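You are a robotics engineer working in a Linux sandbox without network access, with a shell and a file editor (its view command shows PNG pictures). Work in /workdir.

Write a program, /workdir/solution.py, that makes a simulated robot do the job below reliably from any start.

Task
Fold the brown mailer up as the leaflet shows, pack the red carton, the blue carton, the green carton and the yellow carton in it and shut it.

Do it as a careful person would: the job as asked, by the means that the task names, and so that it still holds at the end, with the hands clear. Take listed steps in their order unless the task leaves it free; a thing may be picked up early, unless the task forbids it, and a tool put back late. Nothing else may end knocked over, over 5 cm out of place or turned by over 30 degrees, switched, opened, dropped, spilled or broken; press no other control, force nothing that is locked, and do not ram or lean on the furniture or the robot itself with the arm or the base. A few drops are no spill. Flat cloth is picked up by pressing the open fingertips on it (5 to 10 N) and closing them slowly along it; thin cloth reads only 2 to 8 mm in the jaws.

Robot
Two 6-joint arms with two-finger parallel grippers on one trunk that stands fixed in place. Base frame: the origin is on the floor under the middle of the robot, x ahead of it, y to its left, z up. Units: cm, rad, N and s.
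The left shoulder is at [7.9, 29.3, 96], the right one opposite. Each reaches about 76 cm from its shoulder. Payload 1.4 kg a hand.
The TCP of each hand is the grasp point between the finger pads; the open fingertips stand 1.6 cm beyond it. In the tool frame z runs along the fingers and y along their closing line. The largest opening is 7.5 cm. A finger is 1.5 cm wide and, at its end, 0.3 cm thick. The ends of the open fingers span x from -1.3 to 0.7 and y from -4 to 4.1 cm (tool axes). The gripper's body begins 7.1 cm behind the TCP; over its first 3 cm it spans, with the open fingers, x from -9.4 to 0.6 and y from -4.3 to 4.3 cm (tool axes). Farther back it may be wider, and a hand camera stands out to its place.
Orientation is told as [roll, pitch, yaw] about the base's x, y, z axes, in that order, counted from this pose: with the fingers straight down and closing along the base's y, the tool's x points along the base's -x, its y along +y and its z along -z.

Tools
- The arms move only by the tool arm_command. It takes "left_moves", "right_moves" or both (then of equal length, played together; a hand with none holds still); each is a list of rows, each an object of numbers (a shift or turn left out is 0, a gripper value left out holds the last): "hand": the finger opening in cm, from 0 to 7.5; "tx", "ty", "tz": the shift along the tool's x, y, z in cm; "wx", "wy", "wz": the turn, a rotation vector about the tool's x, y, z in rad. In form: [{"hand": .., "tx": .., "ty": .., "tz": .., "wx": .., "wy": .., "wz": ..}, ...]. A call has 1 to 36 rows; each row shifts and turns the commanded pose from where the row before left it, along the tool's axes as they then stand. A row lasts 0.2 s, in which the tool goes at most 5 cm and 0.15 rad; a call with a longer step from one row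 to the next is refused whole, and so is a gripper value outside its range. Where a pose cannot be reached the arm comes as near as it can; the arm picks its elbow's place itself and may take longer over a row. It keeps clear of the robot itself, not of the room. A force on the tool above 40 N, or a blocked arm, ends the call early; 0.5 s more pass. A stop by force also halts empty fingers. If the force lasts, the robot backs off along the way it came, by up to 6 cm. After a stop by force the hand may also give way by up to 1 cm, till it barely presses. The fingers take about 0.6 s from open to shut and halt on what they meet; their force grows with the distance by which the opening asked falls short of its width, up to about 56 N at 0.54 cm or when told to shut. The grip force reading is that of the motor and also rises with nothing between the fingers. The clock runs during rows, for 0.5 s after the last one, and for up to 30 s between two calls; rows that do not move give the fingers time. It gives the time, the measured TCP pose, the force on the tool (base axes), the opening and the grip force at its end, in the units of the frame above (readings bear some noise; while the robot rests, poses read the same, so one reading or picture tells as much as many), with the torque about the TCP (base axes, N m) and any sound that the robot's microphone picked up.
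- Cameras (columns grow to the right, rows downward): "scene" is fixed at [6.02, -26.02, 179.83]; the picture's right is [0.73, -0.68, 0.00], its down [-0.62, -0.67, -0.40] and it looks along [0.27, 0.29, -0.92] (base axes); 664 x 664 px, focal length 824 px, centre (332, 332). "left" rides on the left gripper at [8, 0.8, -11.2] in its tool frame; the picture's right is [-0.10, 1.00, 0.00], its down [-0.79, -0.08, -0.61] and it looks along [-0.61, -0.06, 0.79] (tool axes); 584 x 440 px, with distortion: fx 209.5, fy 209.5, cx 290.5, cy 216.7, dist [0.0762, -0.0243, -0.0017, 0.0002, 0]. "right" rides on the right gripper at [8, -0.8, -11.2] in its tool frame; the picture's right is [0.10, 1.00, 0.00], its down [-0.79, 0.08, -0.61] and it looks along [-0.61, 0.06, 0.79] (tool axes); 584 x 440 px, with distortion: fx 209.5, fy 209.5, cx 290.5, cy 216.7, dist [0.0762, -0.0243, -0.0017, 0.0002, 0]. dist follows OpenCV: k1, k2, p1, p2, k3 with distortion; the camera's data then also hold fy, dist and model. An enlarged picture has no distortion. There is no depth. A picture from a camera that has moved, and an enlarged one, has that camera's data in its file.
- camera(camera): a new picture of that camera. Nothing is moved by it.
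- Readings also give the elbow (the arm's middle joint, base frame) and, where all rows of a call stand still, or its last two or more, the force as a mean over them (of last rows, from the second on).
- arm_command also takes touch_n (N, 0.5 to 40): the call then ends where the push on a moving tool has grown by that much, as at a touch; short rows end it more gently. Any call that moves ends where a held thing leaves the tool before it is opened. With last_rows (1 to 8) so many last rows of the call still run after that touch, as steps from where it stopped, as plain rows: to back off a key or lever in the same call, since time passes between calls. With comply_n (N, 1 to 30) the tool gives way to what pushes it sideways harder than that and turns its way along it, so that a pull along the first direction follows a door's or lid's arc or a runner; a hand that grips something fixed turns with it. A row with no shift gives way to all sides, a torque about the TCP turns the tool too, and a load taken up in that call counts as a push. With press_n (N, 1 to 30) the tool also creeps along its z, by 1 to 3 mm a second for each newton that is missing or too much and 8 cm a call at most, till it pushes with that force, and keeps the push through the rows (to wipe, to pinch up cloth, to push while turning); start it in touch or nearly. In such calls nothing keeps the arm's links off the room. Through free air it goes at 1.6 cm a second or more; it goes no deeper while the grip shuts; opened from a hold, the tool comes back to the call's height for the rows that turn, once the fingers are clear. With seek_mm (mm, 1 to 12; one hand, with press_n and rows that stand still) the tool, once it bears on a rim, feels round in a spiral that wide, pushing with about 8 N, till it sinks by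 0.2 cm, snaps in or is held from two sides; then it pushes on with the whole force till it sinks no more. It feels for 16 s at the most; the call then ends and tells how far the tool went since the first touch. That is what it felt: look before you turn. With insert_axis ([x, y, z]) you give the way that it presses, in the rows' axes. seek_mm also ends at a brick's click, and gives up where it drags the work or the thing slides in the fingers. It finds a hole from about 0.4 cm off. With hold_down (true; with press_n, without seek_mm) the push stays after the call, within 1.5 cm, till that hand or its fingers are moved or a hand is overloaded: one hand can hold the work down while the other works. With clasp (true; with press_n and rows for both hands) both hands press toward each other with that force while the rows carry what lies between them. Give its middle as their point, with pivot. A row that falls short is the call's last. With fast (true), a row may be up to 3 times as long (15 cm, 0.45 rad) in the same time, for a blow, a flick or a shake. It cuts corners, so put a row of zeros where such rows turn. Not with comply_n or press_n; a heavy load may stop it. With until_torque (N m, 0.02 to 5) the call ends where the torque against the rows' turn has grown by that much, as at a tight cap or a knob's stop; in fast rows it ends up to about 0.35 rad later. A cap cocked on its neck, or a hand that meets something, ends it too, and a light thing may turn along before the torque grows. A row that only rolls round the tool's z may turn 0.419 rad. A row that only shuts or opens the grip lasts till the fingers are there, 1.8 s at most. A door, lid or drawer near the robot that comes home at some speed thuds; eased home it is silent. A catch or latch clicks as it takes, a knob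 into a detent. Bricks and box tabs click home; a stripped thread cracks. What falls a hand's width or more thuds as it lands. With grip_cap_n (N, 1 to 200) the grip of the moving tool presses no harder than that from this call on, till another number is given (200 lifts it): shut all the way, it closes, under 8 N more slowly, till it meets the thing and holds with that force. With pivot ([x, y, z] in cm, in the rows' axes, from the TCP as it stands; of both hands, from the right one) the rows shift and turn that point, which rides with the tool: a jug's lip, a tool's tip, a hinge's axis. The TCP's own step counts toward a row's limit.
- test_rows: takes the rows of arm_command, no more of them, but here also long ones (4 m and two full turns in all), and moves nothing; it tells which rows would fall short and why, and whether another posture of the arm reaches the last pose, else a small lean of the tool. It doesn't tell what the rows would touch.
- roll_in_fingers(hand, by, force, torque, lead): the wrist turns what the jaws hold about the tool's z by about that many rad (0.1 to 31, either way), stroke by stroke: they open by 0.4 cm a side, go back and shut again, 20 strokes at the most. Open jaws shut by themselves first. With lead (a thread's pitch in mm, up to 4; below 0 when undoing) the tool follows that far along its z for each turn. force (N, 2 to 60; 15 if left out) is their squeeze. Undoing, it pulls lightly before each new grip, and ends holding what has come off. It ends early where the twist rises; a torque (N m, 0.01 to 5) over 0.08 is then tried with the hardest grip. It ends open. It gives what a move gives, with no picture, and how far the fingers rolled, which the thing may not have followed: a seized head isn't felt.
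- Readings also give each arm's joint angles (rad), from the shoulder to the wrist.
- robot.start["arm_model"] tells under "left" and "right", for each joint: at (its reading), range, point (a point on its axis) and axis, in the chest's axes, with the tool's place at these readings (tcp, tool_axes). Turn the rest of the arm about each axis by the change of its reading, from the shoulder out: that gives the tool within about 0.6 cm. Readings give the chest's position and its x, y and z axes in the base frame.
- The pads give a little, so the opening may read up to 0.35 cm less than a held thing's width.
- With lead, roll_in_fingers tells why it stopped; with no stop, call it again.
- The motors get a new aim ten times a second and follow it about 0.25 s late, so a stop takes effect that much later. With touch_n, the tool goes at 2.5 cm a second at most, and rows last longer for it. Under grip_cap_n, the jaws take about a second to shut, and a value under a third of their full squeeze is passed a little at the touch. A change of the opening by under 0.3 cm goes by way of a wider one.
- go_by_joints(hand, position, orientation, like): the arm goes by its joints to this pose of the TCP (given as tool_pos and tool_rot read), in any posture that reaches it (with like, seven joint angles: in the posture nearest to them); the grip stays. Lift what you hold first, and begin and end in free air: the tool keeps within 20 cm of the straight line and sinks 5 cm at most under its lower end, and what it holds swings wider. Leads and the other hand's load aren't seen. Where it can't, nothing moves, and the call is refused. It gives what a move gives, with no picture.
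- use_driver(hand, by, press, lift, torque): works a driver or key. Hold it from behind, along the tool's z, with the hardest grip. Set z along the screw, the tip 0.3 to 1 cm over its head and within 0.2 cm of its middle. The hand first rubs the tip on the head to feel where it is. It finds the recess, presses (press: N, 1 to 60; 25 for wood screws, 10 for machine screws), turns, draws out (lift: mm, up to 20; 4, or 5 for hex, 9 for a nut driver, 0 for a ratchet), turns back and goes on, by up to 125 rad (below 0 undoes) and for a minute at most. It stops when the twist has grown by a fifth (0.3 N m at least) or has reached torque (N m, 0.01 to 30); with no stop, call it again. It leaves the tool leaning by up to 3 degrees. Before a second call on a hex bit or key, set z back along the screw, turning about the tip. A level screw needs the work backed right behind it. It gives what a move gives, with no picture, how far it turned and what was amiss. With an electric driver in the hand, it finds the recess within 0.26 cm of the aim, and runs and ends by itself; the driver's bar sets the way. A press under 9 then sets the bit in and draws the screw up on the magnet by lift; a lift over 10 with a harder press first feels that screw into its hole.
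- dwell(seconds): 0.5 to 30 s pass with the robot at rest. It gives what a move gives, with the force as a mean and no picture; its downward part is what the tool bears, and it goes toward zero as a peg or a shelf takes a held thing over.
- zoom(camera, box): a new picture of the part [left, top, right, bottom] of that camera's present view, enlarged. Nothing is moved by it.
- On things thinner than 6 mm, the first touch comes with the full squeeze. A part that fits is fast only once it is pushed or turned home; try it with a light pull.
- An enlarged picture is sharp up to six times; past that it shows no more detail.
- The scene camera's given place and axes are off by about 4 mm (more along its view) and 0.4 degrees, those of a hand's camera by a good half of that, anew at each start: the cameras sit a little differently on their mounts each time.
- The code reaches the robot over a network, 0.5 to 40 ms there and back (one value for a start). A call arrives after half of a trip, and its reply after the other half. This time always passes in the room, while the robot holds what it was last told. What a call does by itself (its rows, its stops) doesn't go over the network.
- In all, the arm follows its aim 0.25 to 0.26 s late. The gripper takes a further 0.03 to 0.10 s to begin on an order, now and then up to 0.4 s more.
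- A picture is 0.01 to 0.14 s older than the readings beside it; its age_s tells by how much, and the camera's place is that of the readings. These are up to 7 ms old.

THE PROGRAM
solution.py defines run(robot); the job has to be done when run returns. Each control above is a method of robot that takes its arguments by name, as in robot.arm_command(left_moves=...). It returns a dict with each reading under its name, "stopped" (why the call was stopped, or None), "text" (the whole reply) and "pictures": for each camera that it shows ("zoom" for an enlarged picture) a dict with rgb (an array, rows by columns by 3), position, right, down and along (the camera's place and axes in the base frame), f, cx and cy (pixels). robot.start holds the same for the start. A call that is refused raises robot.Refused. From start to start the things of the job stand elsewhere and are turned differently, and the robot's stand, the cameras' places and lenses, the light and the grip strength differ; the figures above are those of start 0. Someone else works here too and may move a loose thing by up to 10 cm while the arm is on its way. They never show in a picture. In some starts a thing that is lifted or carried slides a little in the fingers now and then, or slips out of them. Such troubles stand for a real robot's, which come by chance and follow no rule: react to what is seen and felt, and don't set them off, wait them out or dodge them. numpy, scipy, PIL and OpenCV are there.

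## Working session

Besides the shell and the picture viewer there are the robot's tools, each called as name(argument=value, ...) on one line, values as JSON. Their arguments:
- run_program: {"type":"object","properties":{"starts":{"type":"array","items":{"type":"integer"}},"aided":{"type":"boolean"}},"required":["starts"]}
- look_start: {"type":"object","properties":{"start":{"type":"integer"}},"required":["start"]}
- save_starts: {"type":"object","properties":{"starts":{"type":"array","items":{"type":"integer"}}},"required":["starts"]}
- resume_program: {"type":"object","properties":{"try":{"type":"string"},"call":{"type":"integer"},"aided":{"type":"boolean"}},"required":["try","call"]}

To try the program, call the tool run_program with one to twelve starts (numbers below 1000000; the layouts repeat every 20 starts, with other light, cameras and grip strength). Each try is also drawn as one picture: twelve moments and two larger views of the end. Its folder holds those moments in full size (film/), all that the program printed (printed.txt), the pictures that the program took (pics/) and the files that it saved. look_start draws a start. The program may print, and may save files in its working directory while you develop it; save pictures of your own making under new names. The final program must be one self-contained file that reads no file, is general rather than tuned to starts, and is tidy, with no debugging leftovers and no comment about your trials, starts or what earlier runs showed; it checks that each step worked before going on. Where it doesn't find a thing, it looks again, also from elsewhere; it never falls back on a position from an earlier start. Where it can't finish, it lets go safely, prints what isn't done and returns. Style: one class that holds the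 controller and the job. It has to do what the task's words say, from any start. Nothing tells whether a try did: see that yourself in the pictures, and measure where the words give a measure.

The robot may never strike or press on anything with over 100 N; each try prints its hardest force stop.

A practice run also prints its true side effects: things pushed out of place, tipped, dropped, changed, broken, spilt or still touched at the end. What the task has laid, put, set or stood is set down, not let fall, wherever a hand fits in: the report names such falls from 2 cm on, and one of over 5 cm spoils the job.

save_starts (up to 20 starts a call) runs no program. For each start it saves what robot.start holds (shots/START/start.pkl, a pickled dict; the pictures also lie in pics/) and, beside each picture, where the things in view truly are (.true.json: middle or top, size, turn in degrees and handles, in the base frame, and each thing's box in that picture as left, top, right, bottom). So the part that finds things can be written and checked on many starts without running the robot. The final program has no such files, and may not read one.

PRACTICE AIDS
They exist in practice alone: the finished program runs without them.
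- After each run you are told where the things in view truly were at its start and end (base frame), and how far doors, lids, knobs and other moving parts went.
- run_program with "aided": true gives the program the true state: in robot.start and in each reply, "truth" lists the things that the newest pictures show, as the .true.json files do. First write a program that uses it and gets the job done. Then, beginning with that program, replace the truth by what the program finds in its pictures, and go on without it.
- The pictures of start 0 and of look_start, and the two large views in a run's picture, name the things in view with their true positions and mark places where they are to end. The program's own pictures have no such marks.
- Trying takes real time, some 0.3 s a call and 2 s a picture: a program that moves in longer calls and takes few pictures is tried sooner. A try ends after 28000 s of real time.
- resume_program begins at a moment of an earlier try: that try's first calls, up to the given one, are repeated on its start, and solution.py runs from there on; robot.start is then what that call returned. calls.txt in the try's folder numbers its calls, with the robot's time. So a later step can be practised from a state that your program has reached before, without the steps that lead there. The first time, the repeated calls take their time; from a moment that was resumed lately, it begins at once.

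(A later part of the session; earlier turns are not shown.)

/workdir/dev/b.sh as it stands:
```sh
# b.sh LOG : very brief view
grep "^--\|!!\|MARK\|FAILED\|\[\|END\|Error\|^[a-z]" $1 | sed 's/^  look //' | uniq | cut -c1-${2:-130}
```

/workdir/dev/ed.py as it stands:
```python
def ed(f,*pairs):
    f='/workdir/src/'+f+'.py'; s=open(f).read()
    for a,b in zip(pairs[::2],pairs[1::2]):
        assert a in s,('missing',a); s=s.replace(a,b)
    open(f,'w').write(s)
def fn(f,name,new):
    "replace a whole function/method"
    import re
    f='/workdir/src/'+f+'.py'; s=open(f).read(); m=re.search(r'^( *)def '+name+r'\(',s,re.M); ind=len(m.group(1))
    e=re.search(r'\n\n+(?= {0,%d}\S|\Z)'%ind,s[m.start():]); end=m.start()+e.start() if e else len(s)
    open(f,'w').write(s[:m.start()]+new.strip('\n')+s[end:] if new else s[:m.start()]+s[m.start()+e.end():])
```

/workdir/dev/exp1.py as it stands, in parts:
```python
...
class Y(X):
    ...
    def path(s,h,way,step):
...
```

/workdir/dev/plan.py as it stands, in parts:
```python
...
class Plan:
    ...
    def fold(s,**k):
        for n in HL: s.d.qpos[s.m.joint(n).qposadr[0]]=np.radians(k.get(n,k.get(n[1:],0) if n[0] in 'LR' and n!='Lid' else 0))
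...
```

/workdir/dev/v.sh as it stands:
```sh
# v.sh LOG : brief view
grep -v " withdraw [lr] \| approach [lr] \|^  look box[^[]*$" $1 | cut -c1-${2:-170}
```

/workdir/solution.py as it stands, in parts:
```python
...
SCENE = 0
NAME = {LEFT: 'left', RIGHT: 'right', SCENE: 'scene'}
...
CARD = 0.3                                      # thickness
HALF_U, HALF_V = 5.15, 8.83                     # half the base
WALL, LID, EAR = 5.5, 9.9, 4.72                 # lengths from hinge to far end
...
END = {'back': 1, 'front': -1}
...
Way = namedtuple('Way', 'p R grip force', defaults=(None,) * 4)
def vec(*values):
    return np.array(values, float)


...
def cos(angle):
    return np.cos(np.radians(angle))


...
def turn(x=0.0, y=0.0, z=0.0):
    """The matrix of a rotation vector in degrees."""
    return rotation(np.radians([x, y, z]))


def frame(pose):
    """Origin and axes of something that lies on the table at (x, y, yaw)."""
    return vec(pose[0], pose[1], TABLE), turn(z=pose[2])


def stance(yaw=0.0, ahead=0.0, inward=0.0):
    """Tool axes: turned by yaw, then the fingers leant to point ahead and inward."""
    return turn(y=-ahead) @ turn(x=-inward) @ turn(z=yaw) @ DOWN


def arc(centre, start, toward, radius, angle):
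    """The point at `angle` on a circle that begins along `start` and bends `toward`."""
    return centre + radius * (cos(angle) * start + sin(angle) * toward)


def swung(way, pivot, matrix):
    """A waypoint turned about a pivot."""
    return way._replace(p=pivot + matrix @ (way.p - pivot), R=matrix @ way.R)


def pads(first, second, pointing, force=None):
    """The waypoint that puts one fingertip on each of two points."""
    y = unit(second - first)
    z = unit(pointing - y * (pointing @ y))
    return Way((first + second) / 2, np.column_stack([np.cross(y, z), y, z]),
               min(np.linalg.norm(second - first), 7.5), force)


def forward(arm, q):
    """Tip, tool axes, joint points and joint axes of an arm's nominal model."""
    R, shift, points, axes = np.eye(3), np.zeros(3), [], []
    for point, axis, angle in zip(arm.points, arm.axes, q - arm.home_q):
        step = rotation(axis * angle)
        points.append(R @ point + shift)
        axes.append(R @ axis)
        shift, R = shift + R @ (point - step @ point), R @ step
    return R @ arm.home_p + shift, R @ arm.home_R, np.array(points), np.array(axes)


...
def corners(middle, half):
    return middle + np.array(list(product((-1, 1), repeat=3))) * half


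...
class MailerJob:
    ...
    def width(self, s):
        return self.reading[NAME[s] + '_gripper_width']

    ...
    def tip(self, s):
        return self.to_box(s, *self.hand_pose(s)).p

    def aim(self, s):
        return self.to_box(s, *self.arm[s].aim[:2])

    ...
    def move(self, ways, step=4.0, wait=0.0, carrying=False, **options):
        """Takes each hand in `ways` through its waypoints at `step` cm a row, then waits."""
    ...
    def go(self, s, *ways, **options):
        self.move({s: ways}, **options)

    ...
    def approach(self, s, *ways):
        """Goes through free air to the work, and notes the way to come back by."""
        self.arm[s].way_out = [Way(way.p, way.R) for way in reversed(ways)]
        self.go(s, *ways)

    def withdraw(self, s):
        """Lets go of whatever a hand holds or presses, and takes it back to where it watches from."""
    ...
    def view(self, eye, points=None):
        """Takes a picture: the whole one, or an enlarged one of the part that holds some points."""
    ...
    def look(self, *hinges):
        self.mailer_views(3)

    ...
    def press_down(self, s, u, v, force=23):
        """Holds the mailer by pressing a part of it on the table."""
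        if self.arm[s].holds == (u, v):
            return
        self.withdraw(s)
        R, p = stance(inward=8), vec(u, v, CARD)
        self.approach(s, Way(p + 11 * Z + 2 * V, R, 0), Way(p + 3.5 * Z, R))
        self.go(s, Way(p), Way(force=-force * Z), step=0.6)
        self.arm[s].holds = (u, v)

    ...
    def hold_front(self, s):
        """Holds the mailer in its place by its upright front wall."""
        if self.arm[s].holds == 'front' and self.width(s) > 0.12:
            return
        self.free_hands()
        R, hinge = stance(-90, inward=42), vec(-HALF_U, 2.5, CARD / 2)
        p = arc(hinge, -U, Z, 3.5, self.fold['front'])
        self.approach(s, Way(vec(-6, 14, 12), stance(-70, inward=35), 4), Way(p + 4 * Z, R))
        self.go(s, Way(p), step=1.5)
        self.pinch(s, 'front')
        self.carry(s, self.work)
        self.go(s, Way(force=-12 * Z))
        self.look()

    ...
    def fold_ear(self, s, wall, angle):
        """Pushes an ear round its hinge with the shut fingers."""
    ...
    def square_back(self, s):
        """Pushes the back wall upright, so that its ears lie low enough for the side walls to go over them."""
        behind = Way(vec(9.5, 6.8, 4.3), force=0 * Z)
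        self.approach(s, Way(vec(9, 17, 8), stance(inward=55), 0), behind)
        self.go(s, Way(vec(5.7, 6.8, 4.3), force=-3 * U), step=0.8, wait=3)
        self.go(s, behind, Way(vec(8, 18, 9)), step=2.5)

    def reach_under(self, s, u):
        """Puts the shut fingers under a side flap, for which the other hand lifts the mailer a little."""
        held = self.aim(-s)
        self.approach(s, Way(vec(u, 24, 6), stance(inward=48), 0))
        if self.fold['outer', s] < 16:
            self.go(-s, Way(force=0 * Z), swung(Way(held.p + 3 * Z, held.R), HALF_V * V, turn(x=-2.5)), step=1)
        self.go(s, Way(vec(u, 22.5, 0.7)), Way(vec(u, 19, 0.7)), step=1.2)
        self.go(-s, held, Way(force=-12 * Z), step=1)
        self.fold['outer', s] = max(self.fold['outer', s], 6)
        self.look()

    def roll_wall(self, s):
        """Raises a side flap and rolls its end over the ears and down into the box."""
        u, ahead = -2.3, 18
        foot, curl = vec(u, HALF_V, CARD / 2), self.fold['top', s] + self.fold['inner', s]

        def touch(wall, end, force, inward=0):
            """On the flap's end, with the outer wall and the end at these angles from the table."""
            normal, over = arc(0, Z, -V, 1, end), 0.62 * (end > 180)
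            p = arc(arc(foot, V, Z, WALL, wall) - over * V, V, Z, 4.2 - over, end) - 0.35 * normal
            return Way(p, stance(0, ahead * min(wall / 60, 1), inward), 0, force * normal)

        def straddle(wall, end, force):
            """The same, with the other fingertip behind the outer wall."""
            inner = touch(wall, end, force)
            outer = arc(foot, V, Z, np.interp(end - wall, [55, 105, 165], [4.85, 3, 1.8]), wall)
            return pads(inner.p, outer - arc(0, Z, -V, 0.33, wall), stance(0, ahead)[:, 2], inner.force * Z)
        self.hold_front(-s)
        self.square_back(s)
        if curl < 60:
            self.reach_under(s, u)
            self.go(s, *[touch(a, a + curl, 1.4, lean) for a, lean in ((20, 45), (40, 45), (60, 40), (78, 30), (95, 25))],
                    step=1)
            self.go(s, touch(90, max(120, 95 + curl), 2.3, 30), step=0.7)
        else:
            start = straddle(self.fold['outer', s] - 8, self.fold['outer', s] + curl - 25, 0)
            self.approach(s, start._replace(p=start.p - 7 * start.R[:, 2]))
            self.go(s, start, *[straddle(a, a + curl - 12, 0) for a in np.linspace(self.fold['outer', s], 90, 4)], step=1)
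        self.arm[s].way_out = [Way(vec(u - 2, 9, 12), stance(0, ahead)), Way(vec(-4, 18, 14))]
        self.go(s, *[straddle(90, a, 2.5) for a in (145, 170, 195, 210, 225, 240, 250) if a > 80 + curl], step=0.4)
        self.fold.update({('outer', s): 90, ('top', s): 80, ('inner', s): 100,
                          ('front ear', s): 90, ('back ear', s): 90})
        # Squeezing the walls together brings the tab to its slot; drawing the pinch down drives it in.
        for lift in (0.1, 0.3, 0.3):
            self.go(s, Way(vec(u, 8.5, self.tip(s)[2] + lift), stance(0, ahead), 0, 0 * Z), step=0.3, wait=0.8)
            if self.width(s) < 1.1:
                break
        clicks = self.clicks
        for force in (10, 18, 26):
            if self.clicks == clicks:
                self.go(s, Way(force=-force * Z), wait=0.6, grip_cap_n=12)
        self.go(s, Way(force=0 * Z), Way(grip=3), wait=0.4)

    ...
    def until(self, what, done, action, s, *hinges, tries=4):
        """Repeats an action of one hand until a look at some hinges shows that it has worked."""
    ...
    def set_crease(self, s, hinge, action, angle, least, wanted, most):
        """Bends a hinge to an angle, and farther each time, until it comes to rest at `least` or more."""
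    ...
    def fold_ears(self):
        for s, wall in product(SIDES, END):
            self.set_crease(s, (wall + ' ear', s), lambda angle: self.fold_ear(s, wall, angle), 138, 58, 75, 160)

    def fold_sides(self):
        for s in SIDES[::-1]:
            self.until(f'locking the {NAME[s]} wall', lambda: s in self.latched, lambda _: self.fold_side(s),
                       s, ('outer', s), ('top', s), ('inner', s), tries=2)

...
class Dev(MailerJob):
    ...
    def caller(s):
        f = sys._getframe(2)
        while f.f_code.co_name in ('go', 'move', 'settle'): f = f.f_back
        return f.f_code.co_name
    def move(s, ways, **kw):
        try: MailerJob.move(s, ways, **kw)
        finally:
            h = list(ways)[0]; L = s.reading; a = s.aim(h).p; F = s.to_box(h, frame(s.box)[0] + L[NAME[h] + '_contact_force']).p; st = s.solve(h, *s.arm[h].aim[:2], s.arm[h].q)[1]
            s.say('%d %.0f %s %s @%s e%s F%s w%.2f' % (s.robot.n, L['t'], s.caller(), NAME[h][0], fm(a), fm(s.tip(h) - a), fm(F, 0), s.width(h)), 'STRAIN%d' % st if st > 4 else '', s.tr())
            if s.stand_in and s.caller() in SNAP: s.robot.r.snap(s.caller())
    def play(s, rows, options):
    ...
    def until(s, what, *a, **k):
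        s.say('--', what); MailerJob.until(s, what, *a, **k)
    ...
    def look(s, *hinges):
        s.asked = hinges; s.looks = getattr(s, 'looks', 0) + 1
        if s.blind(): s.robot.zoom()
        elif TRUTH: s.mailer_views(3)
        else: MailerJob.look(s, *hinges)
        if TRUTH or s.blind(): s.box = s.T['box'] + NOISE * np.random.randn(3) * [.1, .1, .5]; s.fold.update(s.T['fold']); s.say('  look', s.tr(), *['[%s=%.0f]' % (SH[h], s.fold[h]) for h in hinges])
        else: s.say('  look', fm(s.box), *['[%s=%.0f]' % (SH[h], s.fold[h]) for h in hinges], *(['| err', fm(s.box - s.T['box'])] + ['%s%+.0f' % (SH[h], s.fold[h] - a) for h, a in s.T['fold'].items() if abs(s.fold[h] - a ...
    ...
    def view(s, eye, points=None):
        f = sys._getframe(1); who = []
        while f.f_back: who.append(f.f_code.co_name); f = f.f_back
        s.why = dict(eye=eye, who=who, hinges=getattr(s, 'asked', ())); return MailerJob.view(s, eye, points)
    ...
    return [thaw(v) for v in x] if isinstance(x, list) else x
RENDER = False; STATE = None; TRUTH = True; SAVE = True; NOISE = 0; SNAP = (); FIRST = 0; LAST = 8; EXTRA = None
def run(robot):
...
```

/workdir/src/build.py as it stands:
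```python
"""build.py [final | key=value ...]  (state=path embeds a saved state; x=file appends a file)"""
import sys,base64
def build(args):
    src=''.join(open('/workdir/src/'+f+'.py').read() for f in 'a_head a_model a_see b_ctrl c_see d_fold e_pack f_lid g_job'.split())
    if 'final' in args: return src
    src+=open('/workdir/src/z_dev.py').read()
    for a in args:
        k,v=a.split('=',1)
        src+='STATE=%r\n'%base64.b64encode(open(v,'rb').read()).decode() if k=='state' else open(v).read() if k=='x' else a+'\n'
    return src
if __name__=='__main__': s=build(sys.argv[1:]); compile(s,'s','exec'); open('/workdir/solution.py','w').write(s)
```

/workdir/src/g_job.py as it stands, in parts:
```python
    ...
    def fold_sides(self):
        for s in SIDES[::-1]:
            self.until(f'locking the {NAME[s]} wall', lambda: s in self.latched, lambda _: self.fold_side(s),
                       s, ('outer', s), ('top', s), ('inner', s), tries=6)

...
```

```bash
cd /workdir; grep -B12 -A2 "down%d\|'down" runs/031_start14/solution.py | cut -c1-260 | tail -24; grep -B3 "click" runs/031_start14/log.txt | tail -4 | sed 's/aim \[[^]]*\] //; s/box\[[^]]*\] [^ ]*//' | cut -c1-150; grep -h "^down\|^shut" runs/03[0-3]*/log.txt | sed 's/aim \[[^]]*\] //; s/box\[[^]]*\] [^ ]*//' | cut -c1-150
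```

```text
    R=QS(s,0,lu); b.mv(h,([u,8.5*s,2.2],R,1.1,0),still=2,tag='1.1'); b.mv(h,([u,8.5*s,2.2],R,.6),still=2,tag='.6')
    b.mv(h,Fo(0),(None,None,3),still=2,tag='open'); b.mv(h,([u-3,8.5*s,9],),([-6,18*s,14],),tag='off'); b.shot()
def stage5(b): drop(b,R_); lidhold(b,R_,b.ang('B') or 65); b.shot(); lift(b,L_); side(b,L_)
def hzoom(b,h,P,rad):
    c=b.r.camera(camera=h)['pictures'][h]; p,R=b.tip(h); m=b.meas(h); d=m[1]@R.T@(np.array(P)-p+R[:,2]*1.6)+m[0]-c['position']; z=d@c['along']
    x=d@c['right']/z*c['f']+c['cx']; y=d@c['down']/z*c['f']+c['cy']; q=rad/z*c['f']
    b.say('   pic',b.tr(b.r.zoom(camera=h,box=[int(max(0,x-q*1.33)),int(max(0,y-q)),int(min(584,x+q*1.33)),int(min(440,y+q))])))
def probe(b):
--
    b.mv(h,([u,8.4,2.5],R,1.8),([u,8.5,3],R,1.2),([u,8.5,3.3],R,.7),step=.15,still=2,tag='up'); look()
    b.mv(h,([u,8.5,3],R,2.4),([u,8.5,1.2],),tag='low'); b.mv(h,(None,None,0),still=3,tag='shut'); look()
    for l in (10,20,-10,0): b.mv(h,(None,QS(1,l,18)),step=.5,tag='lean%d'%l)
    look(); b.mv(h,(None,None,3),still=2,tag='open'); b.mv(h,([u-3,8.5*s,9],),([-6,18*s,14],),tag='off'); look()
def probe(b):
    h=L_; s=1; u=-2.3; R=QS(1,0,18)
    p,O=b.aim[R_]; b.mv(R_,about([5.15,0,.15],[0,-3,0],p,O),Fo([-1,0,-3]),tag='B')
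    b.mv(h,([u,7.8,2.3],R,2.6),([u,7.8,1.4],),tag='open')
    b.mv(h,([u,8.5,1.4],R,0),step=.2,still=3,grip_cap_n=12,tag='shut'); b.mv(h,Fo(0),still=10,tag='wait')
    b.mv(R_,Fo(0),(None,None,5),still=2,tag='rel'); b.mv(R_,lidpose(-1,88,15),([-8,-12,10],ori(90,0,50),0),([-8,2,4.8],),tag='front'); b.track()
    for f in (0,3,6): b.mv(R_,([-5.7,2,4.8],None,None,[f,0,0]),step=1,still=1,tag='F%d'%f)
    b.mv(R_,([-8,2,4.8],None,None,0),([-8,-3,9],),([1.5,-4,7],ori(100,0,40),7.5),tag='look'); look=lambda:hzoom(b,R_,[0,8,3],5); look()
    for f in (12,22,30): b.mv(h,Fo([0,0,-f]),still=3,tag='down%d'%f)
    look(); b.mv(h,Fo(0),(None,None,1.3),still=2,tag='1.3'); b.mv(h,(None,None,3),still=2,tag='open'); look()
def run(robot):
look 275.1 r at [ 1.29 -3.72  7.02] F [-3.4 -0.9  0.7] w 7.48    Lfe=89 Li=109 Lo=90 Lt=70 Rfe=81 Rbe=69 B~76 F=91 B=85
   pic  Lfe=89 Li=109 Lo=90 Lt=70 Lbe=89 Rfe=81 Rbe=69 B~76 F=91
down12 276.9 l at [-1.77  8.66  1.47] F [ 3.6 -0.1 12. ] w 0.93    Lfe=89 Li=105 Lo=89 Lt=75 Lbe=89 Rfe=81 Rbe=69 B~76 F=91
down22 278.7 l at [-1.94  8.82  1.26] F [ 3.1 -1.6 15.4] w 0.94  ['heard: click']  Lfe=89 Li=99 Lo=89 Lt=81 Lbe=89 Rfe=81 Rbe=69 B~76 F=91
shut 268.6 l at [-2.36  8.55  1.32] F [-3.2  1.4  3.9] w 0.81    Lfe=89 Lo=89 Li=110 Lt=69 Lbe=89 B~81 B=80 Rbe=69 Rfe=81
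shut 261.7 l at [-1.88  8.63  1.61] F [-1.9  2.4  7.4] w 0.93    Lfe=89 Li=110 Lo=90 Lt=69 Rbe=69 B~88 Lid=4 F=82 B=88 Rfe=81
down12 276.9 l at [-1.77  8.66  1.47] F [ 3.6 -0.1 12. ] w 0.93    Lfe=89 Li=105 Lo=89 Lt=75 Lbe=89 Rfe=81 Rbe=69 B~76 F=91
down22 278.7 l at [-1.94  8.82  1.26] F [ 3.1 -1.6 15.4] w 0.94  ['heard: click']  Lfe=89 Li=99 Lo=89 Lt=81 Lbe=89 Rfe=81 Rbe=69 B~76 F=91
down30 280.2 l at [-2.15  8.99  0.9 ] F [ 2.2 -1.8 16.3] w 0.94    Lfe=89 Lo=89 Li=98 Lt=81 Lbe=89 Rfe=81 Rbe=69 B~77 F=91
down 296.4 l at [-1.38  8.89  2.12] F [1.3 1.8 2.1] w 0.86    Lfe=89 Li=99 Lo=90 Lt=81 Ri=3 Lbe=89 Rt=4 Ro=7 F=90 B=83
shut 311.7 r at [-2.18 -7.91  2.1 ] F [-0.4 -0.3 16.5] w 1.94    Rfe=89 Lfe=89 Li=99 Lo=90 Ri=72 Lt=81 Ro=89 Rt=90 Lbe=89 Rbe=89 F=89
down12 313.5 r at [-2.27 -8.12  1.92] F [-2.4 -0.7 25.5] w 1.95    Rfe=89 Lfe=89 Li=99 Lo=90 Ri=72 Lt=81 Ro=89 Rt=89 Lbe=89 Rbe=89 F=89
down22 315.2 r at [-2.6  -8.33  1.56] F [-1.7 -1.3 26. ] w 1.96    Rfe=89 Lfe=89 Li=99 Lo=90 Ri=72 Ro=89 Lt=81 Rt=89 Lbe=89 Rbe=89 F=89
down30 316.8 r at [-2.57 -8.36  1.15] F [ 1.3  2.3 21.4] w 2.16    Rfe=89 Lfe=89 Li=99 Lo=90 Ri=73 Ro=88 Lt=81 Rt=89 Lbe=89 Rbe=89 F=89
```

```bash
cd /workdir; python3 - <<'E'
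import sys; sys.path.insert(0,'dev')
from ed import *
ed('z_dev',"""    def move(s, ways, **kw):
""","""    def move(s, ways, **kw):
        h = list(ways)[0]
        if s.caller() in SPLIT and len(ways) == 1 and len(ways[h]) > 1:
            for w in ways[h][:-1]: s.move({h: [w]}, **dict(kw, wait=0)); PICS and s.view(SCENE, corners(frame(s.box)[0] + 10 * Z, vec(9, 14, 12)))
            return s.move({h: ways[h][-1:]}, **kw)
""","RENDER = False;","SPLIT = (); PICS = False; RENDER = False;")
E
python3 src/build.py state=runs/052_start14/state_4.pkl FIRST=4 LAST=5 "SPLIT=('roll_wall',)" PICS=1; sed -i "s/('inner', s), tries=6)/('inner', s), tries=1)/" solution.py
```

```text
(no output)
```

resume_program(try="052_start14", call=219, aided=true)

```text
start 14: the program ran to its end; ended at 432 s after 97 calls; force stops 0; side effects: mailer front is still touched; picture: runs/055_start14/film.png
truly, at the start (base frame, cm): brown mailer middle [33.5, 0.3, 74.1], turned -83.0 degrees; red carton middle [50.5, 20.3, 75.0], turned -134.0 degrees; brown mailer inside top [33.9, 0.3, 74.3], turned -83.0 degrees; blue carton middle [49.8, -21.6, 75.0], turned 89.0 degrees; green carton middle [58.0, 20.4, 75.0], turned 83.0 degrees; yellow carton middle [55.6, -16.1, 75.0], turned -110.0 degrees; brown mailer right inner wall middle [35.6, -17.3, 74.1], turned to -0.0 degrees (shut 90.0, open 0.0); brown mailer left inner wall middle [31.3, 17.8, 74.1], turned to -0.0 degrees (shut 90.0, open 0.0); brown mailer right wall top middle [35.3, -14.3, 74.1], turned to -0.0 degrees (shut 90.0, open 0.0); brown mailer right front ear middle [27.1, -11.3, 74.1], turned to -0.0 degrees (shut 90.0, open 0.0); brown mailer left wall top middle [31.7, 14.8, 74.1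], turned to -0.0 degrees (shut 90.0, open 0.0); brown mailer right outer wall middle [34.9, -11.3, 74.1], turned to -0.0 degrees (shut 90.0, open 0.0)
truly, at the end (base frame, cm): brown mailer middle [35.9, 0.1, 74.2], turned -90.0 degrees; red carton middle [50.5, 20.3, 75.0], turned -134.0 degrees; brown mailer inside top [36.3, 0.1, 74.3], turned -90.0 degrees; blue carton middle [50.1, -22.1, 75.0], turned 88.0 degrees; green carton middle [58.0, 20.4, 75.0], turned 83.0 degrees; yellow carton middle [55.6, -16.1, 75.0], turned -110.0 degrees; brown mailer front wall middle [30.8, 0.1, 76.9], turned to 90.9 degrees (shut 90.0, open 0.0); brown mailer right front ear middle [33.0, -8.4, 76.7], turned to 89.5 degrees (shut 90.0, open 0.0); brown mailer right inner wall middle [35.9, -8.0, 77.1], turned to 99.9 degrees (shut 90.0, open 0.0); brown mailer right wall top middle [35.9, -8.4, 79.7], turned to 79.2 degrees (shut 90.0, open 0.0); brown mailer right outer wall middle [35.9, -8.7, 76.9], turned to 89.6 degrees (shut 90.0, open 0.0); brown mailer right back ear middle [39.0, -8.4, 76.9], turned to 89.4 degrees (shut 90.0, open 0.0); brown mailer back wall middle [41.3, 0.1, 76.9], turned to 85.8 degrees (shut 90.0, open 0.0); brown mailer left front ear middle [33.1, 8.6, 76.7], turned to 89.4 degrees (shut 90.0, open 0.0); brown mailer lid middle [41.3, 0.1, 84.6], turned to 5.9 degrees (shut 90.0, open 0.0); brown mailer left inner wall middle [36.0, 8.3, 77.1], turned to 98.5 degrees (shut 90.0, open 0.0)
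truly, parts that move: brown mailer right inner wall turns from 90 (shut) to 0 (open) degrees: -0 at the start, -0 to 106.4 on the way, 99.9 at the end; brown mailer left inner wall turns from 90 (shut) to 0 (open) degrees: -0 at the start, -0 to 110.2 on the way, 98.5 at the end; brown mailer right wall top turns from 90 (shut) to 0 (open) degrees: -0 at the start, -0.8 to 82.6 on the way, 79.2 at the end; brown mailer right front ear turns from 90 (shut) to 0 (open) degrees: -0 at the start, -0 to 90.1 on the way, 89.5 at the end; brown mailer left wall top turns from 90 (shut) to 0 (open) degrees: -0 at the start, -0 to 98.3 on the way, 80.6 at the end; brown mailer right outer wall turns from 90 (shut) to 0 (open) degrees: -0 at the start, -0 to 90.5 on the way, 89.6 at the end; brown mailer front wall turns from 90 (shut) to 0 (open) degrees: 89.8 at the start, 74.9 to 91.4 on the way, 90.9 at the end; brown mailer left front ear turns from 90 (shut) to 0 (open) degrees: 85.3 at the start, 85.2 to 90 on the way, 89.4 at the end
```

```bash
cd /workdir; sh dev/v.sh runs/055_start14/log.txt 140 | sed 's/ box [^ ]*//' | grep roll_wall | head -14; ls runs/055_start14/rec
```

```text
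228 336 roll_wall r @-2.3,18.1,3.1 e0.1,0.0,-0.1 F2,4,-1 w0.03  Ro=14 Rt=13 Ri=12
230 338 roll_wall r @-2.3,16.5,6.1 e-0.0,-0.2,0.2 F3,2,-2 w0.03  B=83 Ro=34 Rt=10 Ri=10
232 339 roll_wall r @-2.3,14.0,8.4 e-0.2,-0.2,0.1 F3,1,-2 w0.03  Rfe=88 Rbe=79 Ro=55 Rt=8 Ri=7
234 341 roll_wall r @-2.3,11.2,9.6 e0.0,-0.5,0.2 F0,-0,-2 w0.03  Rbe=85 Ro=75
236 342 roll_wall r @-2.3,8.3,9.8 e0.0,-0.4,0.1 F-1,3,1 w0.03  Rfe=90 Rbe=90 Ro=90
237 343 roll_wall r @-2.3,7.0,9.5 e-0.2,0.4,-0.2 F-0,3,2 w0.03  Rt=15 Ri=12
238 345 roll_wall r @-2.3,7.4,6.7 e-0.5,0.2,-0.2 F-1,-1,3 w4.92  Rt=48
240 347 roll_wall r @-2.3,7.0,5.4 e-0.2,0.1,0.0 F-3,2,4 w4.92  Rt=59 Ri=25
242 348 roll_wall r @-2.3,6.9,4.1 e-0.1,0.0,-0.1 F-3,2,2 w4.92  Rbe=93 Rt=72 Ri=38
244 350 roll_wall r @-2.3,7.0,3.5 e0.1,-0.1,0.0 F-2,2,3 w4.45  Rt=77 Ri=44
246 351 roll_wall r @-2.3,7.3,3.0 e0.1,-0.0,-0.0 F-2,0,2 w4.07  Rbe=89 Ro=88 Rt=82 Ri=53
248 352 roll_wall r @-2.3,7.6,2.5 e0.0,-0.0,0.1 F-2,2,3 w2.89  Ri=68
250 353 roll_wall r @-2.3,7.9,2.2 e0.1,0.0,0.1 F0,-1,2 w2.82  Ri=75
251 355 roll_wall r @-2.3,8.5,2.4 e0.1,0.0,-0.1 F-2,2,-3 w0.86  Ro=90 Rt=74 Ri=106
0227.pkl
0229.pkl
0231.pkl
0233.pkl
0235.pkl
0239.pkl
0241.pkl
0243.pkl
0245.pkl
0247.pkl
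0249.pkl
0256.pkl
0260.pkl
0261.pkl
0266.pkl
0267.pkl
0268.pkl
0274.pkl
0275.pkl
0283.pkl
0285.pkl
0287.pkl
0289.pkl
0291.pkl
0295.pkl
0297.pkl
0299.pkl
0301.pkl
0303.pkl
0305.pkl
0311.pkl
0315.pkl
0316.pkl
```

```bash
cd /workdir; python3 - <<'E'
import sys; sys.path.insert(0,'dev')
from ed import *
fn('d_fold','reach_under','''
    def raise_flap(self, s):
        """Creases a side flap upward.  The other hand lifts the mailer for the fingers to get under it."""
        self.hold_front(-s)
        held = self.aim(-s)
        self.approach(s, Way(vec(FLAP_U, 24, 6), stance(inward=48), 0))
        self.go(-s, Way(force=0 * Z), swung(Way(held.p + 3 * Z, held.R), HALF_V * V, turn(x=-2.5)), step=1)
        self.go(s, Way(vec(FLAP_U, 22.5, 0.7)), Way(vec(FLAP_U, 19, 0.7)), step=1.2)
        self.go(-s, held, Way(force=-12 * Z), step=1)
        self.go(s, *[on_flap(a, a, 1.4) for a in (20, 40, 60, 78, 98)], step=1, wait=2)
        self.go(s, *[on_flap(a, a, 0) for a in (80, 60, 40)], step=1.5)
        self.arm[s].way_out = [Way(vec(FLAP_U, 22, 10))]
        self.fold.update({('outer', s): 48, ('front ear', s): 87, ('back ear', s): 85})
''')
fn('d_fold','roll_wall','''
    def roll_wall(self, s):
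        """Rolls the end of a raised side flap over the ears and down into the box."""
        def straddle(wall, end, force):
            inner = on_flap(wall, end, force)
            outer = arc(vec(FLAP_U, HALF_V, CARD / 2), V, Z, np.interp(end - wall, [55, 105, 165], [4.85, 3, 1.8]), wall)
            return pads(inner.p, outer - arc(0, Z, -V, 0.33, wall), R[:, 2], inner.force * Z)
        self.hold_front(-s)
        self.square_back(s)
        R, rest, curl = stance(ahead=18), self.fold['outer', s], self.fold['top', s] + self.fold['inner', s]
        if curl < 60:
            start = on_flap(rest - 10, rest + curl - 10, 0)
            self.approach(s, start._replace(p=start.p + vec(0, 6, 3)))
            self.go(s, *[on_flap(a, a + curl, 1.4) for a in np.linspace(rest - 10, 95, 4)], step=1)
            self.go(s, on_flap(90, max(120, 95 + curl), 2.3), step=0.7)
        else:
            start = straddle(rest - 8, rest + curl - 25, 0)
            self.approach(s, start._replace(p=start.p - 7 * start.R[:, 2]))
            self.go(s, start, *[straddle(a, a + curl - 12, 0) for a in np.linspace(rest, 90, 4)], step=1)
        self.arm[s].way_out = [Way(vec(-4.3, 9, 12), R), Way(vec(-4, 18, 14))]
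        for end in (145, 170, 195, 210, 225, 240, 250):
            if end > 80 + curl:
                self.go(s, straddle(90, end, 2.5), step=0.4)
        self.fold.update({('outer', s): 90, ('top', s): 80, ('inner', s): 100,
                          ('front ear', s): 90, ('back ear', s): 90})
        # Squeezing the walls together brings the tab to its slot; drawing the pinch down drives it in.
        for lift in (0.1, 0.3, 0.3):
            self.go(s, Way(vec(FLAP_U, 8.5, self.tip(s)[2] + lift), R, 0, 0 * Z), step=0.3, wait=0.8, grip_cap_n=200)
            if self.width(s) < 1.1:
                break
        clicks = self.clicks
        for force in (10, 18, 26):
            if self.clicks == clicks:
                self.go(s, Way(force=-force * Z), wait=0.6, grip_cap_n=12)
        self.go(s, Way(force=0 * Z), Way(grip=3), wait=0.4)
''')
ed('d_fold',"""stance(inward=55), 0), behind)""","""stance(inward=45), 0), behind)""","Way(vec(9, 17, 8), stance","Way(vec(9, 19, 12), stance","""        self.go(s, behind, Way(vec(8, 18, 9)), step=2.5)
""","""        self.withdraw(s)
        self.fold['back'] = 90
""")
ed('a_head',"END = {","FLAP_U = -2.3                                   # where the side flaps are handled\nEND = {","def forward(",'''def on_flap(wall, end, force):
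    """The waypoint that pushes a side flap's end, with the outer wall and the end at these angles from the table."""
    normal, over = arc(0, Z, -V, 1, end), 0.62 * (end > 180)
    p = arc(arc(vec(FLAP_U, HALF_V - over, CARD / 2), V, Z, WALL, wall), V, Z, 4.2 - over, end) - 0.35 * normal
    return Way(p, stance(0, min(0.3 * wall, 18), np.interp(wall, [45, 85], [45, 28])), 0, force * normal)


def forward(''')
ed('g_job',"""            self.set_crease(s, (wall + ' ear', s), lambda angle: self.fold_ear(s, wall, angle), 138, 58, 75, 160)
""","""            self.set_crease(s, (wall + ' ear', s), lambda angle: self.fold_ear(s, wall, angle),
                            140 + 5 * END[wall], 60, 78, 160)
""","""            self.until(f'locking the""","""            self.until(f'raising the {NAME[s]} wall', lambda: self.fold['outer', s] > 25, lambda _: self.raise_flap(s),
                       s, ('outer', s))
            self.until(f'locking the""")
E
grep "MARK\|!!" runs/055_start14/log.txt | cut -c1-150; sh dev/v.sh runs/055_start14/log.txt 140 | sed 's/ box [^ ]*//' | grep "roll_wall l\|click" | tail -8
python3 src/build.py state=runs/052_start14/state_3.pkl FIRST=3 LAST=8; sed -i "s/('inner', s), tries=6)/('inner', s), tries=2)/" solution.py
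```

```text
  !!  heard: click
  !!  heard: click
== MARK 5 call 316 t 432.4 box 35.9,0.1,0.0/0 F=91 B=86 Lid=6 Lfe=89 Lbe=89 Lo=90 Lt=81 Li=98 Rfe=90 Rbe=89 Ro=90 Rt=79 Ri=100
304 418 roll_wall l @-2.3,7.6,2.5 e-0.1,-0.0,0.1 F-2,3,3 w2.89  Li=50
306 420 roll_wall l @-2.3,7.9,2.2 e-0.0,-0.0,0.1 F-1,1,3 w2.50  Li=58
307 422 roll_wall l @-2.3,8.5,2.4 e-0.1,0.1,0.1 F2,-2,8 w0.86  Lt=70 Li=110
308 424 roll_wall l @-2.3,8.5,2.4 e-0.1,-0.0,0.1 F2,-0,12 w0.92  Lt=74 Li=106
  !!  heard: click
309 425 roll_wall l @-2.3,8.5,2.4 e-0.1,0.0,-0.2 F1,0,12 w0.93  Lt=81 Li=100
310 427 roll_wall l @-2.3,8.5,2.4 e-0.1,0.1,-0.2 F0,-1,-7 w0.92 
312 428 roll_wall l @-2.3,8.5,2.4 e-0.1,0.1,-0.2 F1,-2,-1 w3.03 
```

resume_program(try="052_start14", call=160, aided=true)

```text
start 14: the program ran to its end; ended at 415 s after 114 calls; force stops 0; side effects: mailer front is still touched; picture: runs/056_start14/film.png
truly, at the start (base frame, cm): brown mailer middle [33.5, 0.3, 74.1], turned -83.0 degrees; red carton middle [50.5, 20.3, 75.0], turned -134.0 degrees; brown mailer inside top [33.9, 0.3, 74.3], turned -83.0 degrees; blue carton middle [49.8, -21.6, 75.0], turned 89.0 degrees; green carton middle [58.0, 20.4, 75.0], turned 83.0 degrees; yellow carton middle [55.6, -16.1, 75.0], turned -110.0 degrees; brown mailer right inner wall middle [35.6, -17.3, 74.1], turned to -0.0 degrees (shut 90.0, open 0.0); brown mailer left inner wall middle [31.3, 17.8, 74.1], turned to -0.0 degrees (shut 90.0, open 0.0); brown mailer right wall top middle [35.3, -14.3, 74.1], turned to -0.0 degrees (shut 90.0, open 0.0); brown mailer right front ear middle [27.1, -11.3, 74.1], turned to -0.0 degrees (shut 90.0, open 0.0); brown mailer left wall top middle [31.7, 14.8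, 74.1], turned to -0.0 degrees (shut 90.0, open 0.0); brown mailer right outer wall middle [34.9, -11.3, 74.1], turned to -0.0 degrees (shut 90.0, open 0.0)
truly, at the end (base frame, cm): brown mailer middle [35.7, 0.7, 74.2], turned -88.0 degrees; red carton middle [50.5, 20.3, 75.0], turned -134.0 degrees; brown mailer inside top [36.1, 0.7, 74.3], turned -88.0 degrees; blue carton middle [50.1, -22.1, 75.0], turned 88.0 degrees; green carton middle [58.0, 20.4, 75.0], turned 83.0 degrees; yellow carton middle [55.6, -16.1, 75.0], turned -110.0 degrees; brown mailer front wall middle [30.6, 0.6, 76.9], turned to 91.3 degrees (shut 90.0, open 0.0); brown mailer left front ear middle [32.6, 9.4, 76.7], turned to 84.2 degrees (shut 90.0, open 0.0); brown mailer left back ear middle [38.5, 9.7, 76.9], turned to 79.0 degrees (shut 90.0, open 0.0); brown mailer left outer wall middle [35.4, 12.3, 74.2], turned to 0.5 degrees (shut 90.0, open 0.0); brown mailer back wall middle [41.0, 0.9, 76.9], turned to 87.0 degrees (shut 90.0, open 0.0); brown mailer right front ear middle [33.1, -7.9, 76.7], turned to 87.3 degrees (shut 90.0, open 0.0); brown mailer lid middle [41.3, 0.9, 84.6], turned to 0.9 degrees (shut 90.0, open 0.0); brown mailer left wall top middle [35.3, 15.4, 74.2], turned to 0.9 degrees (shut 90.0, open 0.0); brown mailer left lid wing middle [41.0, 10.6, 84.7], turned to 0.3 degrees (shut 90.0, open 0.0); brown mailer right inner wall middle [35.9, -9.1, 80.2], turned to 65.9 degrees (shut 90.0, open 0.0)
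truly, parts that move: brown mailer right inner wall turns from 90 (shut) to 0 (open) degrees: -0 at the start, -0 to 111.5 on the way, 65.9 at the end; brown mailer left inner wall turns from 90 (shut) to 0 (open) degrees: -0 at the start, -0 to 1.2 on the way, 1.1 at the end; brown mailer right wall top turns from 90 (shut) to 0 (open) degrees: -0 at the start, -0.9 to 73.2 on the way, 39.8 at the end; brown mailer right front ear turns from 90 (shut) to 0 (open) degrees: -0 at the start, -37.2 to 146.9 on the way, 87.3 at the end; brown mailer left wall top turns from 90 (shut) to 0 (open) degrees: -0 at the start, -0 to 1.2 on the way, 0.9 at the end; brown mailer right outer wall turns from 90 (shut) to 0 (open) degrees: -0 at the start, -0.1 to 90.5 on the way, 51.3 at the end; brown mailer left outer wall turns from 90 (shut) to 0 (open) degrees: -0 at the start, -0 to 2.7 on the way, 0.5 at the end; brown mailer left front ear turns from 90 (shut) to 0 (open) degrees: -0 at the start, -37.2 to 150.1 on the way, 84.2 at the end
```

```bash
cd /workdir; sh dev/b.sh runs/056_start14/log.txt 150 | head -60
```

```text
-- folding the left back ear
box 35.7,0.5,0.0/0 [Lbe=79]
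-- folding the left front ear
box 35.8,0.4,0.0/0 [Lfe=84]
-- folding the right back ear
box 35.8,0.3,0.0/0 [Rbe=79]
-- folding the right front ear
box 35.8,0.3,0.0/0 [Rfe=83]
== MARK 4 call 219 t 319.0 box 35.8,0.3,0.0/0 F=90 B=72 Lid=6 Lfe=84 Lbe=79 Rfe=83 Rbe=79
-- raising the right wall
box 35.5,0.6,0.0/0 [Ro=47]
-- locking the right wall
box 35.7,0.9,2.0/0 [Ro=51] [Rt=40] [Ri=65]
box 35.7,0.7,2.0/0 [Ro=51] [Rt=40] [Ri=66]
FAILED RuntimeError: locking the right wall did not work
END box 35.7,0.7,2.0/0 F=91 B=87 Lfe=84 Lbe=79 Rfe=87 Rbe=89 Ro=51 Rt=40 Ri=66
```

```bash
cd /workdir; sed -n '/locking the right/,$p' runs/056_start14/log.txt | head -34 | cut -c1-130
```

```text
-- locking the right wall
230 340 approach r @9.5,6.8,4.3 e0.1,0.5,0.8 F0,15,11 w0.00  box 35.7,1.1,4.0/0 Rw=2
231 345 square_back r @5.7,6.8,4.3 e0.3,0.3,1.1 F8,19,16 w0.00  box 35.7,1.2,4.0/0 B=93 Rbe=88 Ro=44 Rw=7
232 345 withdraw r @5.7,6.8,4.3 e0.3,0.4,1.1 F3,18,19 w0.00  box 35.7,1.2,4.0/0
233 347 withdraw r @9.5,6.8,4.3 e0.2,-0.1,0.0 F-4,0,1 w0.00  box 35.7,1.2,4.0/0 B=88 Rbe=83 Rw=1
234 348 withdraw r @0.0,24.0,14.0 e-0.3,-0.4,0.0 F1,0,0 w7.50  box 35.7,1.2,4.0/0 Lid=2
235 350 approach r @-2.3,22.7,8.8 e-0.8,0.2,-0.1 F-1,-1,1 w0.02  box 35.7,1.2,4.0/0
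236 354 roll_wall r @-2.3,8.1,9.8 e-0.0,-0.3,0.3 F-3,3,0 w0.02  box 35.7,1.2,4.0/0 Rfe=90 Rbe=90 Ro=90 Rt=6 Ri=5
237 355 roll_wall r @-2.3,7.0,9.5 e-0.1,-0.2,0.1 F-3,3,3 w0.02  box 35.7,1.2,4.0/0 Rt=16 Ri=13
238 357 roll_wall r @-2.3,7.4,6.7 e-0.4,0.2,-0.2 F0,1,3 w4.92  box 35.7,1.1,4.0/0 Rt=44
239 359 roll_wall r @-2.3,7.0,5.4 e-0.2,0.0,-0.0 F-3,1,3 w4.93  box 35.7,1.1,4.0/0 Rt=66 Ri=17
240 360 roll_wall r @-2.3,6.9,4.1 e-0.1,-0.2,0.1 F-3,1,4 w4.92  box 35.7,1.1,4.0/0 Ri=41
241 361 roll_wall r @-2.3,7.0,3.5 e0.0,-0.5,0.2 F-1,0,3 w4.43  box 35.7,1.1,4.0/0 Rt=68 Ri=52
242 363 roll_wall r @-2.3,7.3,3.0 e-0.0,-0.2,0.1 F-2,1,3 w3.80  box 35.7,1.1,4.0/0 Ro=87 Ri=69
243 364 roll_wall r @-2.3,7.6,2.5 e0.0,-0.3,0.1 F-1,0,3 w3.37  box 35.7,1.1,4.0/0 Rt=72 Ri=77
244 365 roll_wall r @-2.3,7.9,2.2 e0.1,-0.3,0.1 F-1,0,3 w2.29  box 35.7,1.1,4.0/0 Ri=87
245 367 roll_wall r @-2.3,8.5,2.4 e0.0,-0.2,-0.1 F-3,2,-4 w0.89  box 35.7,1.0,3.0/0 Ro=90 Ri=110
246 368 roll_wall r @-2.3,8.5,2.4 e0.0,-0.2,-0.1 F-1,0,8 w0.89  box 35.7,1.0,3.0/0 Rt=69
247 370 roll_wall r @-2.3,8.5,2.4 e-0.0,-0.1,-0.1 F0,-2,15 w0.89  box 35.7,1.0,2.0/0
248 372 roll_wall r @-2.3,8.5,2.4 e-0.1,-0.1,-0.3 F1,-1,19 w0.89  box 35.7,0.9,2.0/0
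249 374 roll_wall r @-2.3,8.5,2.4 e-0.0,-0.3,-0.2 F-0,-1,-2 w3.02  box 35.7,0.9,2.0/0 Rt=63 Ri=100
250 376 withdraw r @-4.3,9.0,12.0 e0.1,-0.2,-0.2 F1,1,-2 w3.01  box 35.7,0.9,2.0/0 Rfe=88 Ro=51 Rt=40 Ri=65
251 378 withdraw r @0.0,24.0,14.0 e0.4,0.3,-0.3 F-2,-1,-0 w7.51  box 35.7,0.9,2.0/0
  look box 35.7,0.9,2.0/0 [Ro=51] [Rt=40] [Ri=65]
254 381 approach r @9.5,6.8,4.3 e0.2,-0.2,0.2 F-4,1,1 w4.22  box 35.7,0.9,2.0/0 Rbe=83
255 385 square_back r @5.7,6.8,4.3 e0.0,0.3,-0.4 F6,1,-0 w0.00  box 35.7,0.9,2.0/1 B=93 Rbe=88
256 386 withdraw r @5.7,6.8,4.3 e0.1,0.3,-0.3 F0,-0,-2 w0.00  box 35.7,0.9,2.0/0
257 387 withdraw r @9.5,6.8,4.3 e0.3,0.1,-0.1 F-4,-0,1 w0.00  box 35.7,0.9,2.0/0 B=89 Rbe=85
258 389 withdraw r @0.0,24.0,14.0 e0.3,-0.1,0.1 F2,1,-0 w7.45  box 35.7,0.9,2.0/0
259 392 approach r @-7.7,15.3,6.1 e-1.6,-0.1,-0.8 F-0,1,1 w5.07  box 35.7,0.9,2.0/0
260 396 roll_wall r @-2.3,6.9,4.7 e0.1,0.1,-0.0 F-2,2,-1 w5.07  box 35.7,0.8,2.0/0 Rbe=89 Ro=85
261 397 roll_wall r @-2.3,6.9,4.1 e0.0,0.3,-0.2 F-2,2,2 w5.07  box 35.7,0.8,2.0/0 Ro=76 Rt=47 Ri=76
262 398 roll_wall r @-2.3,7.0,3.5 e0.0,0.2,-0.1 F-1,2,1 w4.42  box 35.7,0.8,2.0/0 Ro=82 Rt=38 Ri=92
263 399 roll_wall r @-2.3,7.3,3.0 e-0.1,-0.0,0.0 F-2,1,2 w3.83  box 35.7,0.8,2.0/0 Ro=85 Rt=47
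```

```bash
cd /workdir; python3 - <<'E'
import sys; sys.path.insert(0,'dev')
from ed import *
ed('d_fold',"""        behind = Way(vec(9.5, 6.8, 4.3), force=0 * Z)
        self.approach(s, Way(vec(9, 19, 12), stance(inward=45), 0), behind)
""","""        behind = 8.5 + 15 * cos(self.fold['back'])
        self.approach(s, Way(vec(behind, 17, 11), stance(inward=45), 0), Way(vec(behind, 6.8, 4.3)))
""","""        self.withdraw(s)
        self.fold['back'] = 90
""","""        self.withdraw(s)
        self.fold['back'] = 89
        self.look()
""","R, hinge = stance(-90, inward=42)","R, hinge = stance(-90, 3, 42)")
E
python3 src/build.py state=runs/052_start14/state_3.pkl FIRST=3 LAST=8; sed -i "s/('inner', s), tries=6)/('inner', s), tries=2)/" solution.py
```

```text
(no output)
```

resume_program(try="052_start14", call=160, aided=true)

```text
start 14: the program ran to its end; ended at 434 s after 130 calls; force stops 2, the hardest at 45 N; side effects: mailer front is still touched; mailer left inner is still touched; picture: runs/057_start14/film.png
truly, at the start (base frame, cm): brown mailer middle [33.5, 0.3, 74.1], turned -83.0 degrees; red carton middle [50.5, 20.3, 75.0], turned -134.0 degrees; brown mailer inside top [33.9, 0.3, 74.3], turned -83.0 degrees; blue carton middle [49.8, -21.6, 75.0], turned 89.0 degrees; green carton middle [58.0, 20.4, 75.0], turned 83.0 degrees; yellow carton middle [55.6, -16.1, 75.0], turned -110.0 degrees; brown mailer right inner wall middle [35.6, -17.3, 74.1], turned to -0.0 degrees (shut 90.0, open 0.0); brown mailer left inner wall middle [31.3, 17.8, 74.1], turned to -0.0 degrees (shut 90.0, open 0.0); brown mailer right wall top middle [35.3, -14.3, 74.1], turned to -0.0 degrees (shut 90.0, open 0.0); brown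 mailer right front ear middle [27.1, -11.3, 74.1], turned to -0.0 degrees (shut 90.0, open 0.0); brown mailer left wall top middle [31.7, 14.8, 74.1], turned to -0.0 degrees (shut 90.0, open 0.0); brown mailer right outer wall middle [34.9, -11.3, 74.1], turned to -0.0 degrees (shut 90.0, open 0.0)
truly, at the end (base frame, cm): brown mailer middle [35.9, -1.8, 74.7], turned -93.0 degrees; red carton middle [50.5, 20.3, 75.0], turned -134.0 degrees; brown mailer inside top [36.3, -1.8, 74.9], turned -93.0 degrees; blue carton middle [50.1, -22.1, 75.0], turned 88.0 degrees; green carton middle [58.0, 20.4, 75.0], turned 83.0 degrees; yellow carton middle [55.6, -16.1, 75.0], turned -110.0 degrees; brown mailer front wall middle [30.7, -1.6, 77.2], turned to 90.7 degrees (shut 90.0, open 0.0); brown mailer right front ear middle [32.5, -10.2, 76.8], turned to 89.4 degrees (shut 90.0, open 0.0); brown mailer left inner wall middle [36.3, 10.1, 83.3], turned to 3.5 degrees (shut 90.0, open 0.0); brown mailer right inner wall middle [35.4, -10.0, 77.3], turned to 97.7 degrees (shut 90.0, open 0.0); brown mailer right wall top middle [35.2, -10.5, 79.9], turned to 81.5 degrees (shut 90.0, open 0.0); brown mailer right outer wall middle [35.3, -10.7, 77.1], turned to 89.6 degrees (shut 90.0, open 0.0); brown mailer left wall top middle [36.4, 9.6, 80.3], turned to 13.7 degrees (shut 90.0, open 0.0); brown mailer right back ear middle [38.2, -10.5, 77.0], turned to 89.5 degrees (shut 90.0, open 0.0); brown mailer left front ear middle [33.5, 6.9, 77.5], turned to 87.6 degrees (shut 90.0, open 0.0); brown mailer left outer wall middle [36.4, 8.3, 77.6], turned to 61.1 degrees (shut 90.0, open 0.0)
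truly, parts that move: brown mailer right inner wall turns from 90 (shut) to 0 (open) degrees: -0 at the start, -0 to 111.7 on the way, 97.7 at the end; brown mailer left inner wall turns from 90 (shut) to 0 (open) degrees: -0 at the start, -0 to 14.3 on the way, 3.5 at the end; brown mailer right wall top turns from 90 (shut) to 0 (open) degrees: -0 at the start, -0.9 to 98.5 on the way, 81.5 at the end; brown mailer right front ear turns from 90 (shut) to 0 (open) degrees: -0 at the start, -16.8 to 147.3 on the way, 89.4 at the end; brown mailer left wall top turns from 90 (shut) to 0 (open) degrees: -0 at the start, -0 to 22.7 on the way, 13.7 at the end; brown mailer right outer wall turns from 90 (shut) to 0 (open) degrees: -0 at the start, -0 to 90.5 on the way, 89.6 at the end; brown mailer right back ear turns from 90 (shut) to 0 (open) degrees: -18.9 at the start, -18.9 to 139.8 on the way, 89.5 at the end; brown mailer right lid wing turns from 90 (shut) to 0 (open) degrees: 0.1 at the start, 0.1 to 0.2 on the way, 0.2 at the end
```

```bash
cd /workdir; sh dev/b.sh runs/057_start14/log.txt 150 | head -60
```

```text
-- folding the left back ear
box 36.0,0.5,0.0/0 [Lbe=79]
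-- folding the left front ear
box 36.0,0.4,0.0/0 [Lfe=82]
-- folding the right back ear
box 35.7,0.4,0.0/0 [Rbe=78]
-- folding the right front ear
box 35.8,0.4,0.0/0 [Rfe=83]
== MARK 4 call 219 t 319.1 box 35.8,0.4,0.0/0 F=87 B=73 Lid=6 Lfe=82 Lbe=79 Rfe=83 Rbe=78
-- raising the right wall
box 35.7,0.8,1.0/0 [Ro=44]
-- locking the right wall
  !!  heard: click
box 35.7,0.6,1.0/0 [Ro=90] [Rt=81] [Ri=98]
-- raising the left wall
box 35.6,-0.1,0.0/0 [Lo=46]
-- locking the left wall
  !! stopped in row 8 (left hand): the force on the tool passed its limit at 45 N (the readings are from after the 
locking the left wall: stopped in row 8 (left hand): the force on the tool passed its limit at 45 N (the readings are from after the stop); the comman
  !! stopped in row 6 (right hand): the force on the tool passed its limit at 44 N (the readings are from after the
FAILED     self.move({s: ways}, **options)
    raise InterruptedError(trouble)
InterruptedError: stopped in row 6 (right hand): the force on the tool passed its limit at 44 N (the readings are from after the stop); the commanded 
END box 35.9,-1.8,-3.0/3 F=91 B=91 Lid=6 Lfe=88 Lbe=87 Lo=61 Lt=14 Li=4 Rfe=89 Rbe=90 Ro=90 Rt=82 Ri=98
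```

```bash
cd /workdir; sed -n '/locking the right/,$p' runs/057_start14/log.txt | grep "roll_wall r" | sed 's/.*\/0//' | tr '\n' '|'; echo; sed -n '/locking the left/,$p' runs/057_start14/log.txt | head -18 | cut -c1-130
```

```text
 Rfe=90 Rbe=90 Ro=90 Rt=9 Ri=8| Rt=19 Ri=13| Rt=50| Rt=74 Ri=11| Rt=96| Rt=98 Ri=19| Ri=34| Ri=47| Ri=58| Rt=68 Ri=112| Rt=79 Ri=101| Rt=82 Ri=99||
-- locking the left wall
279 415 approach l @9.3,6.8,4.3 e-0.5,0.2,0.1 F1,-0,1 w0.00  box 35.6,0.0,0.0/0 Lbe=83
280 420 square_back l @5.7,6.8,4.3 e-0.0,0.2,-0.1 F5,3,0 w0.00  box 35.6,0.0,0.0/1 B=91 Lbe=87 Lo=44
281 420 withdraw l @5.7,6.8,4.3 e0.1,0.1,-0.2 F2,1,-1 w0.00  box 35.6,0.0,0.0/1
282 422 withdraw l @9.3,6.8,4.3 e-0.2,0.2,-0.1 F-4,0,1 w0.00  box 35.6,0.0,0.0/1
283 424 withdraw l @0.0,24.0,14.0 e-0.0,-0.4,0.1 F2,1,-1 w7.48  box 35.6,0.0,0.0/1
  look box 35.6,0.0,0.0/1
286 425 approach l @-2.3,23.0,8.5 e-0.8,0.3,-0.1 F0,-0,3 w0.03  box 35.6,0.0,0.0/1
287 429 roll_wall l @-2.3,8.1,9.8 e0.4,3.6,-1.2 F0,22,8 w0.03  box 35.9,-0.5,-3.0/0 Lfe=86 Lo=60 Lt=10 Li=11
288 430 roll_wall l @-2.3,7.0,9.5 e0.5,4.6,-1.3 F-2,29,18 w0.03  box 35.9,-0.6,-3.0/0 Lo=56 Lt=17 Li=14
  !! stopped in row 8 (left hand): the force on the tool passed its limit at 45 N (the readings are from after the 
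289 432 roll_wall l @-1.9,12.8,4.5 e-0.0,0.0,-0.0 F-3,11,8 w4.89  box 36.1,-1.8,-4.0/0 Lt=23 Li=4
locking the left wall: stopped in row 8 (left hand): the force on the tool passed its limit at 45 N (the readings are from after t
  !! stopped in row 6 (right hand): the force on the tool passed its limit at 44 N (the readings are from after the
290 434 withdraw l @-4.1,14.6,7.9 e0.0,0.0,0.0 F2,-1,-1 w4.91  box 35.9,-1.8,-3.0/3 F=91 Lo=61 Lt=14
FAILED     self.move({s: ways}, **options)
    ~~~~~~~~~^^^^^^^^^^^^^^^^^^^^^^
  File "solution.py", line 1550, in move
```

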